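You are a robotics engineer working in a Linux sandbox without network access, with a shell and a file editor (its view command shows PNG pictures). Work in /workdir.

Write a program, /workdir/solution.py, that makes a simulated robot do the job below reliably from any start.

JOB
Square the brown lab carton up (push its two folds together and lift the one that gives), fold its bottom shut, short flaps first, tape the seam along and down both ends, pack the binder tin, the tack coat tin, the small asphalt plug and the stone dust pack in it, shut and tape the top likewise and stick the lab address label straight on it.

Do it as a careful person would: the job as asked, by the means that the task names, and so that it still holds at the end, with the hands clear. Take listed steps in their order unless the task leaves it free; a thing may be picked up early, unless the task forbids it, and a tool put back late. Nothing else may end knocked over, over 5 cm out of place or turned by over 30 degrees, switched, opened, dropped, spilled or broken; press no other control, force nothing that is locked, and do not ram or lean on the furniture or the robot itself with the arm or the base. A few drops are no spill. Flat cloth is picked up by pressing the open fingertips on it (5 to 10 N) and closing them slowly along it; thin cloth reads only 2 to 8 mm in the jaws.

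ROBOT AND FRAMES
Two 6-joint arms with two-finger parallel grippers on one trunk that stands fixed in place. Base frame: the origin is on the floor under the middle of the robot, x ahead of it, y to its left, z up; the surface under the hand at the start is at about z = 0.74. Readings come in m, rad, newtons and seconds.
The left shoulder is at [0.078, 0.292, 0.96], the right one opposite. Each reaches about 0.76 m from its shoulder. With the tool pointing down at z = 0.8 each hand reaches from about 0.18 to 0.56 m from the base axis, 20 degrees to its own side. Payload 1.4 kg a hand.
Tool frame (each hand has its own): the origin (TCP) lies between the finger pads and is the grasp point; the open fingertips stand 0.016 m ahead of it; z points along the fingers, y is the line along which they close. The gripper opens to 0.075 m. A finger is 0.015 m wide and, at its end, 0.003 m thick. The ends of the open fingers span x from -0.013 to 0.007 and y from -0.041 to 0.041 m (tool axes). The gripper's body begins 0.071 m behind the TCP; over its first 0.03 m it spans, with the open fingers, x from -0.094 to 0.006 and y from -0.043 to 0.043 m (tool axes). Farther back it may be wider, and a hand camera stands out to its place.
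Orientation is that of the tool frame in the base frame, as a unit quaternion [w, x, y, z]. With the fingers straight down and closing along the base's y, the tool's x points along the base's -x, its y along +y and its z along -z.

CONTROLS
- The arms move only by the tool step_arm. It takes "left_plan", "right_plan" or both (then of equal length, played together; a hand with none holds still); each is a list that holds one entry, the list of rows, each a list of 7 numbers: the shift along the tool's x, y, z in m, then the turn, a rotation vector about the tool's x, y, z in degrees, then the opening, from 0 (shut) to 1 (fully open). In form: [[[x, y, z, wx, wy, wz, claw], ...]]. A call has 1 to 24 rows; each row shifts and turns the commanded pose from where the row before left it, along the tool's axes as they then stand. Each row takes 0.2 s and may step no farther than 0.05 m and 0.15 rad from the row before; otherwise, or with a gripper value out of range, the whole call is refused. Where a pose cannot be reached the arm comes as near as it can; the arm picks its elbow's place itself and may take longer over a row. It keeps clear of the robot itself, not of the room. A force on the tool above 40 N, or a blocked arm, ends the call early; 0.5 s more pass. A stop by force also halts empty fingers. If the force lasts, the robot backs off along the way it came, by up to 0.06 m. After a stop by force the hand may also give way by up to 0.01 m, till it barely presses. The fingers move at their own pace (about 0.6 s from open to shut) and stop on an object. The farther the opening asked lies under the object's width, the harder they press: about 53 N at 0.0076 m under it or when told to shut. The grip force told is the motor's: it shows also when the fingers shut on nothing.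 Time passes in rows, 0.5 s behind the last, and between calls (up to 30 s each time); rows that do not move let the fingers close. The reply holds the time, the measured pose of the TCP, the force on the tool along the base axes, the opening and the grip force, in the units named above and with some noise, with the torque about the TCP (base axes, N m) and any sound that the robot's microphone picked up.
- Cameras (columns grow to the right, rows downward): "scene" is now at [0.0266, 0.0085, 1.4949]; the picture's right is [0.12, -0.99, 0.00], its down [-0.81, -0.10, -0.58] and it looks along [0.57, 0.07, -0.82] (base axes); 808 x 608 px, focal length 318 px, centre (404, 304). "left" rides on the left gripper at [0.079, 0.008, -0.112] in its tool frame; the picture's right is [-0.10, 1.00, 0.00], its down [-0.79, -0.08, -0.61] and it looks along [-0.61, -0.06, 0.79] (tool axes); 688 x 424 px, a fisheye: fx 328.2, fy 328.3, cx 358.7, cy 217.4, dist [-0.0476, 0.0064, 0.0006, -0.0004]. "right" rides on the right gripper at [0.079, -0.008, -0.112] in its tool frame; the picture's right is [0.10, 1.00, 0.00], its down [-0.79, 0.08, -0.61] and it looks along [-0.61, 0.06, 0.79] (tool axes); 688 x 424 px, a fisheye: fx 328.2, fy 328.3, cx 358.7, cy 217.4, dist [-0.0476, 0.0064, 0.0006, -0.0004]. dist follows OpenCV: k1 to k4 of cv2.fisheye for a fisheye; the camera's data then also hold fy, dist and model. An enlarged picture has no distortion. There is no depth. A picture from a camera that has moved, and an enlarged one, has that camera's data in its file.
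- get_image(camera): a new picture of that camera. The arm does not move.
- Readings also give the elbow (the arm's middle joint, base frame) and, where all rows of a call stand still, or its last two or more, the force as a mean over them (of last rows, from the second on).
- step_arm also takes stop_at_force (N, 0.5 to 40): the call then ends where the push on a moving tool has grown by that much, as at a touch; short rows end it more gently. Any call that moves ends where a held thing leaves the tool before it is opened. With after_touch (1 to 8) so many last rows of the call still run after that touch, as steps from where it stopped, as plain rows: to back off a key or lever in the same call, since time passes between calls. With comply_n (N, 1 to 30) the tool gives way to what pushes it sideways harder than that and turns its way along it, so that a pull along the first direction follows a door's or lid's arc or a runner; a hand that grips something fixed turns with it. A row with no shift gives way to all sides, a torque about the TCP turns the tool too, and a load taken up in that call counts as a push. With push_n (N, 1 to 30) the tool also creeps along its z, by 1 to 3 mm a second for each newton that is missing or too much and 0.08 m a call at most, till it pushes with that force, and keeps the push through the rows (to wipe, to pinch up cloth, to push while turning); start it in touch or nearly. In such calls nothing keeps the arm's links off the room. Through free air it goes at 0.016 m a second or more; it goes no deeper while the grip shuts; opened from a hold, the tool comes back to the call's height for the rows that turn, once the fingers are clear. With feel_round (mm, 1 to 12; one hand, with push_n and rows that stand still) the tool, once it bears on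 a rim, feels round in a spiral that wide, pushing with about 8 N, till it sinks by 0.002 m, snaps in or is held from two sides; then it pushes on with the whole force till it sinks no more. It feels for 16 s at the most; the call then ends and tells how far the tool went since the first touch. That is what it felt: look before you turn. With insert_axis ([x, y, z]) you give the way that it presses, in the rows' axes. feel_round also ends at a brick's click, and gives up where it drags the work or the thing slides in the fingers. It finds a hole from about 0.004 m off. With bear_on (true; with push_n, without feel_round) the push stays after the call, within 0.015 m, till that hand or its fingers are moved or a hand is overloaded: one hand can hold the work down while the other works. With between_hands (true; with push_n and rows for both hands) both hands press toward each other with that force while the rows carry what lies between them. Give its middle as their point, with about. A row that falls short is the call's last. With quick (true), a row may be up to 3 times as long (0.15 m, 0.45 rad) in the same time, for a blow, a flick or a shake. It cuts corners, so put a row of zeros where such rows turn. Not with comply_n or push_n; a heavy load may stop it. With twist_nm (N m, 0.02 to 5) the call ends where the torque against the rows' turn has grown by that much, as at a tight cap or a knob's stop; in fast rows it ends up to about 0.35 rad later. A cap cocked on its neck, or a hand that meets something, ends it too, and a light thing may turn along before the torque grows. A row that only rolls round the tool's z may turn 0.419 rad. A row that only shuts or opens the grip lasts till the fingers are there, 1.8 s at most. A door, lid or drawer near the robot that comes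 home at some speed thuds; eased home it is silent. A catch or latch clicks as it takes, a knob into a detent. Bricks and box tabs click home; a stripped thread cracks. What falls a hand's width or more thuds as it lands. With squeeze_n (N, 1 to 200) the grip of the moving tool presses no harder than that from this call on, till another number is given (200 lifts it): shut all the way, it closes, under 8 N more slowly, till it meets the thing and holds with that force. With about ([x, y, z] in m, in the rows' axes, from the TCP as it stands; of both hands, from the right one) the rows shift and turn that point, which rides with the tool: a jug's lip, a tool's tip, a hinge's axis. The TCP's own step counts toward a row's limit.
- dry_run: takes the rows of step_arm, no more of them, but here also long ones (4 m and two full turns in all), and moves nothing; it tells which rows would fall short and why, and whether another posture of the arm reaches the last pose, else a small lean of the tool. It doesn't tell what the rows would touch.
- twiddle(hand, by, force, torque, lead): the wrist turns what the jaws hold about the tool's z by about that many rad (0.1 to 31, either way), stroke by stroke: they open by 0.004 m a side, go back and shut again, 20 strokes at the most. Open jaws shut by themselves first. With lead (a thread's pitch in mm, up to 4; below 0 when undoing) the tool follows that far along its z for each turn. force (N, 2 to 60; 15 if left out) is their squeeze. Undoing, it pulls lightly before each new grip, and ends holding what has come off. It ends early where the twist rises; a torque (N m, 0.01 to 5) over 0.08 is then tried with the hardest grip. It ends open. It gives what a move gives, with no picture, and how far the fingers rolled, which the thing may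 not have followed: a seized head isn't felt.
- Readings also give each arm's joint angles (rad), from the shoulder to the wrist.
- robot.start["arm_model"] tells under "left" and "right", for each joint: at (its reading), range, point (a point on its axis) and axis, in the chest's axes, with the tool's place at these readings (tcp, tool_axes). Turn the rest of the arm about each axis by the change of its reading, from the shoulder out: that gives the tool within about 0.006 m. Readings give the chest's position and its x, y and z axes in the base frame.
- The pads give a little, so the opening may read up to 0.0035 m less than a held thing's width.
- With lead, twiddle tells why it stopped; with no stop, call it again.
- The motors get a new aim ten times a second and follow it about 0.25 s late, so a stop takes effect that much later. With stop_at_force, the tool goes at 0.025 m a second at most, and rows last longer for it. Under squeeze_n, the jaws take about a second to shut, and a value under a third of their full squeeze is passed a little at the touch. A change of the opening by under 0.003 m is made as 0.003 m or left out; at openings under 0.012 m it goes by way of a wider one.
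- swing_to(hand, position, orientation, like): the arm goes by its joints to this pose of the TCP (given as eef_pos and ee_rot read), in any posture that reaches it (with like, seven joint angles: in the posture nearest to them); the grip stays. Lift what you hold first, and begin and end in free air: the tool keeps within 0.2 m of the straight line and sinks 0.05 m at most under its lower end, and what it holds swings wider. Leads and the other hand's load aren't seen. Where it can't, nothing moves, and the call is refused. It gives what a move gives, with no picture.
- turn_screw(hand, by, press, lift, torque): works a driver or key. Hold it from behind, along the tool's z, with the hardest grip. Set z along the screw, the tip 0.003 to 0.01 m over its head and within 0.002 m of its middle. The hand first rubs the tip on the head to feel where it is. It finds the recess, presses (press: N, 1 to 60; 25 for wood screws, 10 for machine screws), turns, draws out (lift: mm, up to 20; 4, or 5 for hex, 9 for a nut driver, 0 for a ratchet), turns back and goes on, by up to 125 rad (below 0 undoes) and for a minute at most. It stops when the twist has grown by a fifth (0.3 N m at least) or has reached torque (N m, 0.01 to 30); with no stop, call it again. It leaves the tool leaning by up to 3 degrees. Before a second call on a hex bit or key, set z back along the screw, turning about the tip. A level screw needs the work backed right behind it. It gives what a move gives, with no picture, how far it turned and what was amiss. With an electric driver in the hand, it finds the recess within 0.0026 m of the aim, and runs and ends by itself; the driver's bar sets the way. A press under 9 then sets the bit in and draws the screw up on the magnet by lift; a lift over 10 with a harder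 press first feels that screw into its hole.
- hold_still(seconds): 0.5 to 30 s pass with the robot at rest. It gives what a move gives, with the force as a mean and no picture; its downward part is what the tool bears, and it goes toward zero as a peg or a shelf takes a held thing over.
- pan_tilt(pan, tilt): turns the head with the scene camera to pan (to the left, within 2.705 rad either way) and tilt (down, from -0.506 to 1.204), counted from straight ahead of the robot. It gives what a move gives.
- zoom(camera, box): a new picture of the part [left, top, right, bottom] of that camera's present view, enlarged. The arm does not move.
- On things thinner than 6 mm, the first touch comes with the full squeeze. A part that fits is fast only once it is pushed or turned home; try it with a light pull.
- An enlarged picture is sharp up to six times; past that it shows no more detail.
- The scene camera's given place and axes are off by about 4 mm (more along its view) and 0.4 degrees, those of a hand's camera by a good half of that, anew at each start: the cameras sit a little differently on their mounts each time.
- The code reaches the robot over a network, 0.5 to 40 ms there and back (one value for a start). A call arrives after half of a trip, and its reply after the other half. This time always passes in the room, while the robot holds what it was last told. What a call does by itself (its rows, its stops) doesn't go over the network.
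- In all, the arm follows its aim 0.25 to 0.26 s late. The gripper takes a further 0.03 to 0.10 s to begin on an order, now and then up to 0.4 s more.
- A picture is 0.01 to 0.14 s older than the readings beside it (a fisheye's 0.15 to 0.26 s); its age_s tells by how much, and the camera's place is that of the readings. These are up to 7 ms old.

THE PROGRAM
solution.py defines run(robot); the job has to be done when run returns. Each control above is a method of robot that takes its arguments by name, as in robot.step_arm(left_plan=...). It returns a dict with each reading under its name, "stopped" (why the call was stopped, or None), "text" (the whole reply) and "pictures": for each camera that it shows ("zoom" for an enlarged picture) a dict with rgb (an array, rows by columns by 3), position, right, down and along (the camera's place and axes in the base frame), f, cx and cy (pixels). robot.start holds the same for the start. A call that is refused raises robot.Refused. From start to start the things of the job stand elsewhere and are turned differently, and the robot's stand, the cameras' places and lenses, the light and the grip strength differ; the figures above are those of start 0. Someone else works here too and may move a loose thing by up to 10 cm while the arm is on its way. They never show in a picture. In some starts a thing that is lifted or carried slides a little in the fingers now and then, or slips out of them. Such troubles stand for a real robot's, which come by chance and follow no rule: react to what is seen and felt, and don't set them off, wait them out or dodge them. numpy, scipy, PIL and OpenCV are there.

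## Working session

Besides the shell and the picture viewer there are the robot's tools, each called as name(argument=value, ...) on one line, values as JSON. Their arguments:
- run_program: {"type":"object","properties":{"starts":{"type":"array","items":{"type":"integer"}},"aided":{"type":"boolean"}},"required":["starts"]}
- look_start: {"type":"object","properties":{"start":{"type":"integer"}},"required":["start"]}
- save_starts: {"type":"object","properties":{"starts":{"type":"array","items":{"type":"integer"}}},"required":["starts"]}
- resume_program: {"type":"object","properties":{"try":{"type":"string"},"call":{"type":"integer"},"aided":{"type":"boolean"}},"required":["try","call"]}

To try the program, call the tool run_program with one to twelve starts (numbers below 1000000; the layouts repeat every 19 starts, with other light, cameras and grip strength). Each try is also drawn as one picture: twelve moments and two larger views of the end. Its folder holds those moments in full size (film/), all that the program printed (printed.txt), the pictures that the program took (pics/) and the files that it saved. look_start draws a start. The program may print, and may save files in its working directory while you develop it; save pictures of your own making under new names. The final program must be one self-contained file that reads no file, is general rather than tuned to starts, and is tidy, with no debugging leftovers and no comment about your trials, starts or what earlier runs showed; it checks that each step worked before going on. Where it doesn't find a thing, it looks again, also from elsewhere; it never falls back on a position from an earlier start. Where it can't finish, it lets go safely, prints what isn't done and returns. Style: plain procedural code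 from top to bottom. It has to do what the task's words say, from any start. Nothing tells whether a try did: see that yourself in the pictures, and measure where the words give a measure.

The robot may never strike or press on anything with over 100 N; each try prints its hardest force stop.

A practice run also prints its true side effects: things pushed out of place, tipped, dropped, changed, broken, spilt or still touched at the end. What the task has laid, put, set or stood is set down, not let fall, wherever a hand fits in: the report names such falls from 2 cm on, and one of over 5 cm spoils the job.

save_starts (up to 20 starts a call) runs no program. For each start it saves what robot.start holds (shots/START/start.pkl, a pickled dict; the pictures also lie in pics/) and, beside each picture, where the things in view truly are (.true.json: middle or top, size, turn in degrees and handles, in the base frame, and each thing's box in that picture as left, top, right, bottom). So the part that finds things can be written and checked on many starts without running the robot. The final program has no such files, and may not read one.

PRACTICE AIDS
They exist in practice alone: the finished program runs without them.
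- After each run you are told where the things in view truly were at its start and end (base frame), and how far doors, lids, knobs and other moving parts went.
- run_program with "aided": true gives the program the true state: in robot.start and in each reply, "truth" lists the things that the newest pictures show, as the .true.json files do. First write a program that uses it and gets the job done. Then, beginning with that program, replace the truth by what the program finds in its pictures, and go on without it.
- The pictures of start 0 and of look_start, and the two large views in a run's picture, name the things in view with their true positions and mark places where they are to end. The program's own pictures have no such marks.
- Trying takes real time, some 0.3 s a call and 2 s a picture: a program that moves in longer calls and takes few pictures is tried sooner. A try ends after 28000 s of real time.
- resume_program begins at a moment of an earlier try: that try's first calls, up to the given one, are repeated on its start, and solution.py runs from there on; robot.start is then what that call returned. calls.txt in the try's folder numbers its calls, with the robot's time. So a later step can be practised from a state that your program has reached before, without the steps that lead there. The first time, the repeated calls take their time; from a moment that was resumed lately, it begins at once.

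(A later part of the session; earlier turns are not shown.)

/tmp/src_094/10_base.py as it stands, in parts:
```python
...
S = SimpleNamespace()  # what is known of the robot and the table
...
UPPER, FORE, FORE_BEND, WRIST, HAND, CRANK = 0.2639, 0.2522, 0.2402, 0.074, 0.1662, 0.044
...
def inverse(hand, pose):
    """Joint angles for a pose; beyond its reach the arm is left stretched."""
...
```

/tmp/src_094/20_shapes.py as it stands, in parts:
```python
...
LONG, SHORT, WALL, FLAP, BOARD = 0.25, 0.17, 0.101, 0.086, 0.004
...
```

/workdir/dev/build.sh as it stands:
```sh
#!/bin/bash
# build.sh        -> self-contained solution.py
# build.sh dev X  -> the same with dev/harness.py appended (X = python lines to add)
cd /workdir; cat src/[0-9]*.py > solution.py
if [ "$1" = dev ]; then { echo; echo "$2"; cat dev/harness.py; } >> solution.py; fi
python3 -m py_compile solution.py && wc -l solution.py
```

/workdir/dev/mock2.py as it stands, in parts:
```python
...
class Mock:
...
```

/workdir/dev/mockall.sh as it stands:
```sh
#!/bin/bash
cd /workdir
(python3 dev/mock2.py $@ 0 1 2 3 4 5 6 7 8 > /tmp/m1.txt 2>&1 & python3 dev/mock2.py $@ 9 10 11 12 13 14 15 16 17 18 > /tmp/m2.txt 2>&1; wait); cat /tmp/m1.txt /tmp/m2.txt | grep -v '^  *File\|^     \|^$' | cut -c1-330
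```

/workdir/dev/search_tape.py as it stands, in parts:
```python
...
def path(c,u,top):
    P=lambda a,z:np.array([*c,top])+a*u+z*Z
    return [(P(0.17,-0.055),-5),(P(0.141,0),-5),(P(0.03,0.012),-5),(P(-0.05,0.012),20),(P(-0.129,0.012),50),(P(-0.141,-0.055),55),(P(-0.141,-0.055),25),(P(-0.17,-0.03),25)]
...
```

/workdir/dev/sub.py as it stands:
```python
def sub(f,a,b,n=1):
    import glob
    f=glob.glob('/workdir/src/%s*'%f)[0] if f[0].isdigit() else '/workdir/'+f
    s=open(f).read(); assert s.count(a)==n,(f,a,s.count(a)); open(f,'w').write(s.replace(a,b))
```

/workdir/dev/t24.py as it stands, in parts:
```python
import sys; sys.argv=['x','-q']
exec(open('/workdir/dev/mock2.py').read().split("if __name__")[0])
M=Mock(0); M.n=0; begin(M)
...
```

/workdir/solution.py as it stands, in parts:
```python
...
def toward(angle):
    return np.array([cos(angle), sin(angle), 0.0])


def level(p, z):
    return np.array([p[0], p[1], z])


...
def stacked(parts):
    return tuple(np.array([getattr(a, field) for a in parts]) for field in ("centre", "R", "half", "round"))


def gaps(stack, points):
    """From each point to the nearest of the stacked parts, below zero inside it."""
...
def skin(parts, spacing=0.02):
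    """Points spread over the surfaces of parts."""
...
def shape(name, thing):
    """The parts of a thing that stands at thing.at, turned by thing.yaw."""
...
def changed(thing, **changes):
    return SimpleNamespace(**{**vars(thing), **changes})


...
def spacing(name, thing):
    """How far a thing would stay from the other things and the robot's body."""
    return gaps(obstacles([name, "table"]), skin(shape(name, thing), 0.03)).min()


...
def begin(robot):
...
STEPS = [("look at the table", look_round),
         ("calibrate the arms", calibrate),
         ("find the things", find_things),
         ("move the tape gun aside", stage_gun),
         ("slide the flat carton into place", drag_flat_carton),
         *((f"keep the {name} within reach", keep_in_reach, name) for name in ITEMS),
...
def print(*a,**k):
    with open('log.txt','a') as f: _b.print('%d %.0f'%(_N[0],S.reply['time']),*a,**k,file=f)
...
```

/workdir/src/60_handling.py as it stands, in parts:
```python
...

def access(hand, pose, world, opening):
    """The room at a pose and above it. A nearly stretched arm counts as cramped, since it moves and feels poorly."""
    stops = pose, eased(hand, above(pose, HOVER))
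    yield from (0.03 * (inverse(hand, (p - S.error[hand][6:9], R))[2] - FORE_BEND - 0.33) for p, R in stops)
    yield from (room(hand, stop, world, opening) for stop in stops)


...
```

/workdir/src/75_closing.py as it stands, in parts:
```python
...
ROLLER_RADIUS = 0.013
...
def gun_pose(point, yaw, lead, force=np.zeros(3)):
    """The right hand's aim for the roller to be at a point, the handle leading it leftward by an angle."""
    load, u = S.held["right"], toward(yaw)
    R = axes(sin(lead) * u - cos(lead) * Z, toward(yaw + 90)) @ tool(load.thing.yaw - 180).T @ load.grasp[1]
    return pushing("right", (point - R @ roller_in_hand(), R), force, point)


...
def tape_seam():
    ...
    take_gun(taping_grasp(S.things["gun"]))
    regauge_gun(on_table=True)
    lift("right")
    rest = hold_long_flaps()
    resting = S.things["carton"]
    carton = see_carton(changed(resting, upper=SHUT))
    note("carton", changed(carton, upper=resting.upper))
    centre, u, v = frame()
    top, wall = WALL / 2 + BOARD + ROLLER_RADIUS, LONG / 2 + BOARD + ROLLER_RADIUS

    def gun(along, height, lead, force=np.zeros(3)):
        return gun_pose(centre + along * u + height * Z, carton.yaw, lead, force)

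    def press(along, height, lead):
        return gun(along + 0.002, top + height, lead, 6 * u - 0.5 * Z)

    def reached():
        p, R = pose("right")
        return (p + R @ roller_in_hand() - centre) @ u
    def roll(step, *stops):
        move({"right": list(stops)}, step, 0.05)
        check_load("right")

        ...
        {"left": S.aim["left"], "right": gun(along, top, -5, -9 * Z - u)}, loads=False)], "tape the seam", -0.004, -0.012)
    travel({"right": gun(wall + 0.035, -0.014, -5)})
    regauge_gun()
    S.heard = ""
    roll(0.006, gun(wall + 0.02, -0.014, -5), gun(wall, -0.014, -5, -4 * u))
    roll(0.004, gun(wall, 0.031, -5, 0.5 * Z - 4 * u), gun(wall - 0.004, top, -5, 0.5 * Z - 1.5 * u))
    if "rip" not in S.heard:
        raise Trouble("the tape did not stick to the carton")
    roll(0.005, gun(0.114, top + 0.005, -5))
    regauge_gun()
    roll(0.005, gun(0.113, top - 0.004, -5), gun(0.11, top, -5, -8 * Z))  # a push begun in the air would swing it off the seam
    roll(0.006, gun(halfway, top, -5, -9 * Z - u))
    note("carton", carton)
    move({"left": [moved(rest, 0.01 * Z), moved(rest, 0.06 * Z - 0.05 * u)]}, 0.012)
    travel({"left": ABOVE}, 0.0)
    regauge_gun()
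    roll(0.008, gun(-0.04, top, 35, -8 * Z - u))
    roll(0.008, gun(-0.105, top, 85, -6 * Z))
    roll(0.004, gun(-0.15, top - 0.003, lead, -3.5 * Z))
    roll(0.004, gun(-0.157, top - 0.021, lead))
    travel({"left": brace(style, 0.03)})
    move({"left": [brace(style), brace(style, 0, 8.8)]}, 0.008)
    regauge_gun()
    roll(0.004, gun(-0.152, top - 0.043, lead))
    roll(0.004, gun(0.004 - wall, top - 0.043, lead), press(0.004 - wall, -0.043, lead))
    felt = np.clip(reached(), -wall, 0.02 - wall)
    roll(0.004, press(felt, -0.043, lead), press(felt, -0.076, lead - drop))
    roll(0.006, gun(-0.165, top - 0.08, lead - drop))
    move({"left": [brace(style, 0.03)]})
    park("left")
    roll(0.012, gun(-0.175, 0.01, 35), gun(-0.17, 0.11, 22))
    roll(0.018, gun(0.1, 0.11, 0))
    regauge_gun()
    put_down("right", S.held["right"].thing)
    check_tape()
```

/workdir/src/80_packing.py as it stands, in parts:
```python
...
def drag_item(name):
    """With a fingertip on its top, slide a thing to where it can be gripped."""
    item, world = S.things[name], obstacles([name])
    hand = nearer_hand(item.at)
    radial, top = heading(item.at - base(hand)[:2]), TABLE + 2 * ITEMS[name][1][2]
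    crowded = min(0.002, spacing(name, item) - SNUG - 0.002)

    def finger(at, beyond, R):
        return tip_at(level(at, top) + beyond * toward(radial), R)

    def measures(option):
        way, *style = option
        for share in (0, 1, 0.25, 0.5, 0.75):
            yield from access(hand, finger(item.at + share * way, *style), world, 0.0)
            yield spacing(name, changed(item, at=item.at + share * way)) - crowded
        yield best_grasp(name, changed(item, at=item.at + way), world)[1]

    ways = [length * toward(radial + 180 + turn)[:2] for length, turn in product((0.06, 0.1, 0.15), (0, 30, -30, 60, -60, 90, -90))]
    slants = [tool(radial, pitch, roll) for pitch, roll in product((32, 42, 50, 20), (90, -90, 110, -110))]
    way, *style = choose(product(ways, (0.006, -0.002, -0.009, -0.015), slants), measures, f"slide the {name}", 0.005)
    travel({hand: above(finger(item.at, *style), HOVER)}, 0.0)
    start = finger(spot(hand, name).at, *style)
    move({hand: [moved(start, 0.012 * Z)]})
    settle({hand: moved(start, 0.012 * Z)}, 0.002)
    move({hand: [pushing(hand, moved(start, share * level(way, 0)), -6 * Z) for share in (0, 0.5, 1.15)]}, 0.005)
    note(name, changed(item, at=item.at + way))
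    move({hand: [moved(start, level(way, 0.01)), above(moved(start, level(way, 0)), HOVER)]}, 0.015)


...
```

```bash
cd /workdir; python3 - <<'E'
import sys; sys.path.insert(0,'dev')
from sub import sub
import glob
f=[g for g in glob.glob('src/*.py') if 'def access' in open(g).read()][0][4:6]
sub(f,"""    yield from (0.03 * (inverse(hand, (p - S.error[hand][6:9], R))[2] - FORE_BEND - 0.33) for p, R in stops)
""","""    bends = (inverse(hand, (p - S.error[hand][6:9], R))[2] - FORE_BEND for p, R in stops)
    yield from (np.interp(bend, (0, 0.3, 0.34, 0.6, 1.6), (-0.02, 0, 0.005, 0.008, 0.04)) for bend in bends)
""")
sub('80',"product((32, 42, 50, 20), (90, -90, 110, -110))]","product((32, 38, 20), (90, -90, 110, -110))]  # a flatter tip slips")
sub('75',"""    def gun(along, height, lead, force=np.zeros(3)):
        return gun_pose(centre + along * u + height * Z, carton.yaw, lead, force)

    def press(along, height, lead):
        return gun(along + 0.002, top + height, lead, 6 * u - 0.5 * Z)
""","""    def gun(along, height, lead, force=np.zeros(3), drift=0.0):
        return gun_pose(centre + along * u + height * Z + (aside + drift) * v, carton.yaw, lead, force)

    def press(along, height, lead, drift=0.0):
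        return gun(along + 0.002, top + height, lead, 6 * u - 0.5 * Z, drift)
""")
sub('75',"""    top, wall = WALL / 2 + BOARD + ROLLER_RADIUS, LONG / 2 + BOARD + ROLLER_RADIUS
""","""    top, wall = WALL / 2 + BOARD + ROLLER_RADIUS, LONG / 2 + BOARD + ROLLER_RADIUS
    aside = 0.0
""")
sub('75',"""    roll(0.005, gun(0.114, top + 0.005, -5))
""","""    roll(0.005, gun(0.114, top + 0.005, -5, drift=0.008))  # a push makes the roller drift toward the robot
""")
sub('75',"""    roll(0.005, gun(0.113, top - 0.004, -5), gun(0.11, top, -5, -8 * Z))  # a push begun in the air would swing it off the seam
    roll(0.006, gun(halfway, top, -5, -9 * Z - u))
""","""    roll(0.005, gun(0.113, top - 0.004, -5, drift=0.01), gun(0.11, top, -5, -8 * Z, 0.01))
    roll(0.006, gun(halfway, top, -5, -9 * Z - u, 0.006))
""")
sub('75',"""    roll(0.004, gun(-0.152, top - 0.043, lead))
    roll(0.004, gun(0.004 - wall, top - 0.043, lead), press(0.004 - wall, -0.043, lead))
""","""    roll(0.004, gun(-0.152, top - 0.043, lead, drift=0.008))
    roll(0.004, gun(0.004 - wall, top - 0.043, lead, drift=0.008), press(0.004 - wall, -0.043, lead, 0.008))
""")
sub('75',"roll(0.004, press(felt, -0.043, lead), press(felt, -0.076, lead - drop))","roll(0.004, press(felt, -0.043, lead, 0.008), press(felt, -0.076, lead - drop, 0.003))")
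E
dev/build.sh; dev/mockall.sh -q 2>&1 | tail -25 | cut -c1-200
```

```text
2277 solution.py
== 6: t=1194 calls=501 pics=117 cpu=15.8 
   choose put the stone dust pack down 7 
== 7: t=1226 calls=515 pics=118 cpu=16.4 
   choose slide the tack coat tin 3 
   choose pinch the label 7 
== 8: t=1257 calls=535 pics=121 cpu=15.1 
   choose put the binder tin down 8 
   choose put the stone dust pack down 7 
== 9: t=1190 calls=500 pics=117 cpu=16.7 
== 10: t=1205 calls=514 pics=118 cpu=12.3 
   choose put the stone dust pack down 7 
== 11: t=1186 calls=499 pics=117 cpu=19.8 
== 12: t=1226 calls=524 pics=120 cpu=14.1 
== 13: t=1210 calls=515 pics=118 cpu=12.2 
   choose carry the carton 6 
   choose carry the carton 5 
== 14: t=1232 calls=523 pics=119 cpu=15.9 
   choose put the stone dust pack down 7 
== 15: t=1212 calls=509 pics=119 cpu=18.8 
   choose put the binder tin down 8 
== 16: t=1189 calls=502 pics=117 cpu=14.0 
   choose put the stone dust pack down 7 
   choose carry the carton 6 
== 17: t=1188 calls=491 pics=115 cpu=16.6 
== 18: t=1193 calls=502 pics=116 cpu=12.9 
```

```bash
cd /workdir; cat dev/mockall.sh; cat dev/mock2.py; cat /tmp/mock_a.txt 2>/dev/null | head -20
```

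```text
#!/bin/bash
cd /workdir
(python3 dev/mock2.py $@ 0 1 2 3 4 5 6 7 8 > /tmp/m1.txt 2>&1 & python3 dev/mock2.py $@ 9 10 11 12 13 14 15 16 17 18 > /tmp/m2.txt 2>&1; wait); cat /tmp/m1.txt /tmp/m2.txt | grep -v '^  *File\|^     \|^$' | cut -c1-330
"""kinematic mock of the real program: python3 dev/mock2.py 0 1 2 ... ; perception is replaced by the truth"""
import sys,glob,pickle,time,traceback,collections,numpy as np
sys.path.insert(0,'/workdir/dev')
from layouts import truth
np.set_printoptions(precision=3,suppress=True,linewidth=200)
for f in sorted(glob.glob('/workdir/src/[0-9]*.py')): exec(compile(open(f).read(),f,'exec'))
NAMES={'gun':'red tape gun','label':'lab address label'}
def cloud3(*a):
    p,l,j=arm_cloud(*a); return np.vstack([p,l]),np.r_[np.zeros(len(p)),np.full(len(l),0.036)],j
class Mock:
    class Refused(Exception): pass
    def __init__(s,n):
        s.start=pickle.load(open(f'/workdir/shots/{n}/start.pkl','rb')); s.T=truth(n)
        f=f'/workdir/runs/070_start{n}/b.pkl'
        if n in(4,8,13,17): s.T.update({t['name']:t for t in pickle.load(open(f,'rb'))['truth']})
        if n==15: s.T['red tape gun']=dict(centre=[0.37,-0.275,0.769],yaw=10)
        s.r={k:v for k,v in s.start.items() if k not in('pictures','truth')}; s.P={h:read_pose(s.r,h) for h in SIDE}; s.low={}; s.calls=0; s.pics=0
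    def reply(s,dt=0.0,**k):
        s.r['time']+=dt; s.calls+=1
        for h in SIDE: s.r[h+'_eef_pos']=list(s.P[h][0]); s.r[h+'_ee_rot']=list(np.roll(Rotation.from_matrix(s.P[h][1]).as_quat(),1))
        return {**s.r,'text':'','stopped':None,**k}
    def mark(s,what,value):
        names=[f.name for f in traceback.extract_stack() if '/src/' in f.filename and f.name not in('run','attempt','play','ask','move','shift','travel','<listcomp>','park','settle','grip')]
        key=('/'.join(names[-2:]),what)
        s.low[key]=min(s.low.get(key,1),value)
    def step_arm(s,**kw):
        pl={h:kw[h+'_plan'][0] for h in SIDE if h+'_plan' in kw}; n=len(next(iter(pl.values())))
        assert all(len(r)==n for r in pl.values()) and 1<=n<=24
        for i in range(n):
            for h,rows in pl.items():
                r=np.array(rows[i]); assert np.linalg.norm(r[:3])<=0.05 and np.linalg.norm(np.radians(r[3:6]))<=0.15 and 0<=r[6]<=1
                p,R=s.P[h]; s.P[h]=(p+R@r[:3],R@turned(np.radians(r[3:6]))); s.r[h+'_grip_width']=max(0.075*r[6],s.between(h))
                if CHECK and (i%2 or i==n-1):
                    pts,rad,_=cloud3(h,s.P[h] if not NOISE else true_pose(h,inverse(h,s.P[h]),S.error[h]),s.r[h+'_grip_width']+0.008*(s.between(h)>0))
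                    s.mark(h+' body',(gaps(stacked(BODY),pts)-rad).min())
                    for name,th in S.things.items():
                        if name!='carton' and not(NOISE and any(f.name in('take','take_label','drag_item') for f in traceback.extract_stack()) and name!='feeder') and name not in [l.name for l in S.held.values() if l]: s.mark(h+' '+name,(gaps(stacked(shape(name,th)),pts)-rad).min())
            if CHECK and (i%2 or i==n-1):
                d=raw_arms(s.P,False); fr=[x for x in traceback.extract_stack() if '/src/' in x.filename]
                s.mark('arms'+(' L%d %s'%([x for x in fr if x.name in('tape_seam','lay_label','fold_short_flaps','fold_long_flap','carry_carton') or x is fr[1]][-1].lineno,nearest(s.P)) if d<0.003 else ''),d)
        return s.reply(0.2*n+0.5,stopped='touch' if 'stop_at_force' in kw else None)
    def between(s,h): return 0.0
    def hold_still(s,seconds): return s.reply(seconds)
    def pan_tilt(s,pan,tilt): return s.reply(1)
    def swing_to(s,hand,position,orientation,like):
        s.P[hand]=(np.array(position),Rotation.from_quat(np.roll(orientation,-1)).as_matrix()); return s.reply(1)
def photo(camera): S.robot.pics+=1
def close_up(*a): S.robot.pics+=1
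def corrected(p,e): return p
def noisy():
    if not NOISE: return S.error
    g=S.robot.rng; e=dict(S.error)
    for h in SIDE: e[h]=np.r_[np.radians(g.uniform(-1,1,6)*[0.7,1.2,0.7,6,4,4.5]),g.uniform(-1,1,3)*[0.016,0.005,0.006],np.zeros(6)]
    return e
NOISE=next((int(a[2:]) for a in sys.argv if a.startswith('-n')),0)
def solve_errors(ref,pics): return noisy(),S.things['poster'],['left','right']*10
def look_round():
    park(); T=S.robot.T; t=T['brown lab carton inside']; a=t['yaw']; at=(np.array(t['top'])+0.0445*toward(a+90)+0.085*toward(a))[:2]
    front,mid=TABLES[S.robot.n]; S.table=np.array([front,front+0.7,mid-0.7,mid+0.7]); S.overview=None
    S.things={'poster':SimpleNamespace(at=np.array([front+0.46,mid]),yaw=0.0,lean=30.0),'carton':SimpleNamespace(at=at,yaw=a,stance='lying',fold=2.0,upper=(0,0,0,0),lower=(0,0,0,0))}
    for n in('gun','label',*ITEMS):
        t=T[NAMES.get(n,n)]; note(n,SimpleNamespace(at=np.array(t['centre'][:2]),yaw=t['yaw']+90*(n=='label')))
TABLES=pickle.load(open('/workdir/dev/tables.pkl','rb'))
exec(open('/workdir/dev/mock_stubs.py').read())
import inspect
def nearest(P):
    cl=[]
    for hand in SIDE:
        points,radii,joints=cloud3(hand,P[hand],None,False)
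        names=sum([[nm]*len(b) for nm,b in zip(('f','f','plate','b1','b2','cam','stalk'),hand_blocks(0.0))],[])+['fore']*8+['wr']*3+['up']*14
        cl.append((np.vstack([points,np.linspace(joints[1],joints[2],14)]),np.r_[radii,np.full(14,0.027)],names))
    (a,ra,na),(b,rb,nb)=cl; D=cdist(a,b)-ra[:,None]-rb; i,j=np.unravel_index(D.argmin(),D.shape); return na[i]+'-'+nb[j]
exec(inspect.getsource(whole_arm).replace("whole_arm","raw_arm").replace("command(hand, aim)","aim")); exec(inspect.getsource(between_arms).replace("between_arms","raw_arms").replace("whole_arm","raw_arm"))
_play=play
def play(paths,**k):
    if '-a' in sys.argv and len(paths)==2 and any(x.name=='fold_short_flaps' for x in traceback.extract_stack()): print([round(1000*between_arms({h:p[min(k,len(p)-1)] for h,p in paths.items()})) for k in range(len(paths['left']))][-12:])
    for h,p in paths.items():
        for a in p[::2]+p[-1:]: S.robot.mark(h+' limit',0.1*freedom(h,eased(h,a))+0.004)
        if '-l' in sys.argv:
            f=[freedom(h,eased(h,a)) for a in p]; i=int(np.argmin(f))
            if f[i]<-0.02: print('  limit',h,'%.2f'%f[i],i,len(p),p[i][0],inverse(h,p[i]),[(x.name,x.lineno) for x in traceback.extract_stack() if '/src/' in x.filename][2:5])
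    return _play(paths,**k)
CHECK='-q' not in sys.argv
if __name__=='__main__':
  for n in [int(a) for a in sys.argv[1:] if a.isdigit()] or range(19):
    M=Mock(n); M.n=n; M.rng=np.random.default_rng(n+100*NOISE); t0=time.process_time()
    try: run(M)
    except Exception: print(''.join(traceback.format_exc().splitlines(True)[-7:]))
    print(f"== {n}: t={M.r['time']:.0f} calls={M.calls} pics={M.pics} cpu={time.process_time()-t0:.1f}",'; '.join(f'{a} {b} {v*1000:.0f}' for (a,b),v in M.low.items() if v<0.003))
```

```bash
cd /workdir; grep -v '^ *$' /tmp/m1.txt | head -20 | cut -c1-150; cat dev/mock_stubs.py; sed -n '/^def spacing/,/^def /p' src/*.py
```

```text
   choose put the binder tin down 7 
   choose put the stone dust pack down 6 
== 0: t=1234 calls=521 pics=120 cpu=16.2 
   choose put the stone dust pack down 5 
== 1: t=1202 calls=507 pics=119 cpu=14.0 
== 2: t=1224 calls=527 pics=119 cpu=13.7 
== 3: t=1188 calls=501 pics=117 cpu=13.4 
== 4: t=1194 calls=503 pics=117 cpu=13.0 
== 5: t=1165 calls=488 pics=114 cpu=11.9 
   choose put the binder tin down 8 
   choose put the stone dust pack down 6 
   choose put the small asphalt plug down 8 
== 6: t=1194 calls=501 pics=117 cpu=15.8 
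   choose put the stone dust pack down 7 
== 7: t=1226 calls=515 pics=118 cpu=16.4 
   choose slide the tack coat tin 3 
   choose pinch the label 7 
== 8: t=1257 calls=535 pics=121 cpu=15.1 
def survey(): park()
def seen_from_head(name,guess): S.robot.pics+=1; return changed(guess) if name in S.things else None
def aimed(*a): return None
def match(v,c,pf,start,*a): return SimpleNamespace(share=1,numbers=start)
def spot(hand,name): S.robot.pics+=1; return S.things[name]
def see_carton(*g):
    S.robot.pics+=1; c=g[0] if g else S.things['carton']
    if NOISE and not getattr(c,'shaken',None)==tuple(c.at): c=changed(c,at=c.at+S.robot.rng.uniform(-0.008,0.008,2),yaw=c.yaw+S.robot.rng.uniform(-2.2,2.2)); c.shaken=tuple(c.at)
    return note('carton',c)
def regauge_gun(*a,**k): S.robot.pics+=1
def taped(*a): return True
_pb=press_between
def press_between(poses,force): _pb(poses,0 if force<14 else force)
_clasp=clasp
def check_load(hand): pass
_take=take
def take(hand,name,grasp,opening,size,*a):
    S.robot.between=lambda h: size if h==hand else 0.0
    _take(hand,name,grasp,opening,size,*a)
_put=put_down
def put_down(hand,t): _put(hand,t); S.robot.between=lambda h:0.0
_Trouble=Trouble
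SOFT=('missed','not between','did not stick','not cut','far enough')
import re as _re
def soften(fname):
    import inspect
    src=inspect.getsource(globals()[fname])
    for w in SOFT: src=_re.sub(r'raise Trouble\(f?"[^"]*%s[^"]*"\)'%w,'pass',src)
    exec(compile(src,'/src/'+fname,'exec'),globals())
for n_ in('break_folds','carry_carton','tape_seam','fold_short_flaps'): soften(n_)
_choose=choose
def choose(options,measure,what,enough=0.012,least=0.0):
    o,free=roomiest(options,measure,enough)
    if free<min(enough,0.008) or VERB or 'left wall' in what and NOISE: print('   choose',what,round(free*1000),brief(o) if VERB or 'left wall' in what else '')
    if free<least: raise Trouble('no room to '+what)
    return o
VERB='-v' in sys.argv
def brief(o):
    if isinstance(o,SimpleNamespace): return '(%.2f %.2f %.0f)'%(*o.at[:2],o.yaw)
    if isinstance(o,np.ndarray): return str(o.round(3)) if o.ndim==1 else 'z'+str(o[:,2].round(2))
    if isinstance(o,(tuple,list)): return '['+' '.join(map(brief,o))+']'
    return str(o)
def attempt(step,*a):
    t=time.process_time(); t0=S.reply['time']; step(*a)
    if VERB: print(step.__name__,*a,'cpu %.1f sim %.0f'%(time.process_time()-t,S.reply['time']-t0))
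    return True
STEPS=[(w,globals()[f.__name__],*a) for w,f,*a in STEPS]
_lower=lower
def lower(hand,goal,opening): _lower(hand,goal,opening); S.robot.between=lambda h:0.0
def burden(hand,q): return np.zeros(6)
def spacing(name, thing):
    """How far a thing would stay from the other things and the robot's body."""
    return gaps(obstacles([name, "table"]), skin(shape(name, thing), 0.03)).min()


def whole_arm(hand, aim, loads):
```

```bash
cd /workdir; cat > dev/shove.py <<'E'
"""shove.py layouts...: planning when an item has been moved by someone"""
import sys,copy,builtins
sys.argv.append('-q'); __name__='x'
exec(open('/workdir/dev/mock2.py').read())
quiet=lambda *a,**k:None
for n in [int(a) for a in sys.argv[1:] if a.isdigit()]:
    M=Mock(n); M.n=n; M.rng=g=np.random.default_rng(n); print=quiet; begin(M)
    for k,(what,step,*a) in enumerate(STEPS[:18]):
        if step.__name__=='pack':
            name=a[0]; snap=copy.deepcopy(({x:y for x,y in vars(S).items() if x not in('robot',)},M.P,M.r)); tried=0
            for _ in range(40):
                if tried==5: break
                st,M.P,M.r=copy.deepcopy(snap); vars(S).update(st); M.between=lambda h:0.0
                old=S.things[name]; new=changed(old,at=old.at+g.uniform(0.04,0.1)*toward(g.uniform(0,360))[:2],yaw=old.yaw+g.uniform(-15,15))
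                if spacing(name,new)<0.012 or min(np.linalg.norm(level(new.at,0.759)-[0.078,0.292*s,0.96]) for s in(1,-1))>0.76: continue
                tried+=1; S.things[name]=new; drags=[]
                _d=drag_item
                def drag_item(nm): drags.append(1); _d(nm)
                try: step(*a); out='ok'
                except Trouble as t: out='FAIL '+str(t)
                drag_item=_d
                builtins.print(n,name,old.at.round(3),new.at.round(3),'gap %.0f'%(1000*gaps(stacked(sum((shape(o,t) for o,t in snap[0]['things'].items() if o!=name),[])),skin(shape(name,new))).min()),'drag'*len(drags),out,flush=True)
            st,M.P,M.r=copy.deepcopy(snap); vars(S).update(st); M.between=lambda h:0.0
        step(*a)
E
(timeout 3000 nice python3 dev/shove.py $(seq 0 18) > /tmp/shove.txt 2>&1 &); sleep 45; cat /tmp/shove.txt | cut -c1-200; dev/build.sh dev "LAST=21"; cat dev/roller.py >> solution.py; python3 -m py_compile solution.py
```

```text
0 binder tin [ 0.656 -0.006] [0.646 0.072] gap 59  ok
0 binder tin [ 0.656 -0.006] [ 0.672 -0.044] gap 40  ok
0 binder tin [ 0.656 -0.006] [ 0.646 -0.082] gap 66  ok
0 binder tin [ 0.656 -0.006] [ 0.695 -0.094] gap 18  ok
0 binder tin [ 0.656 -0.006] [ 0.689 -0.044] gap 23  ok
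0 stone dust pack [0.672 0.183] [0.621 0.21 ] gap 74  ok
0 stone dust pack [0.672 0.183] [0.649 0.141] gap 46  ok
0 stone dust pack [0.672 0.183] [0.615 0.234] gap 84  ok
0 stone dust pack [0.672 0.183] [0.633 0.092] gap 63  ok
0 stone dust pack [0.672 0.183] [0.61  0.235] gap 85  ok
0 tack coat tin [ 0.732 -0.351] [ 0.785 -0.395] gap 134 drag FAIL no room to slide the tack coat tin
0 tack coat tin [ 0.732 -0.351] [ 0.677 -0.378] gap 24  ok
0 tack coat tin [ 0.732 -0.351] [ 0.692 -0.287] gap 71  ok
0 tack coat tin [ 0.732 -0.351] [ 0.745 -0.259] gap 64  ok
0 tack coat tin [ 0.732 -0.351] [ 0.754 -0.39 ] gap 103 drag ok
0 small asphalt plug [ 0.6  -0.37] [ 0.639 -0.408] gap 146  ok
0 small asphalt plug [ 0.6  -0.37] [ 0.635 -0.321] gap 135  ok
0 small asphalt plug [ 0.6  -0.37] [ 0.611 -0.283] gap 97  ok
0 small asphalt plug [ 0.6  -0.37] [ 0.62  -0.309] gap 116  ok
0 small asphalt plug [ 0.6  -0.37] [ 0.577 -0.299] gap 74  ok
1 binder tin [0.616 0.18 ] [0.579 0.27 ] gap 61  ok
1 binder tin [0.616 0.18 ] [0.541 0.228] gap 38  ok
1 binder tin [0.616 0.18 ] [0.617 0.138] gap 62  ok
1 binder tin [0.616 0.18 ] [0.63  0.122] gap 49  ok
1 binder tin [0.616 0.18 ] [0.661 0.23 ] gap 18  ok
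1 stone dust pack [0.683 0.318] [0.679 0.37 ] gap 121 drag ok
1 stone dust pack [0.683 0.318] [0.626 0.323] gap 96  ok
2417 solution.py
```

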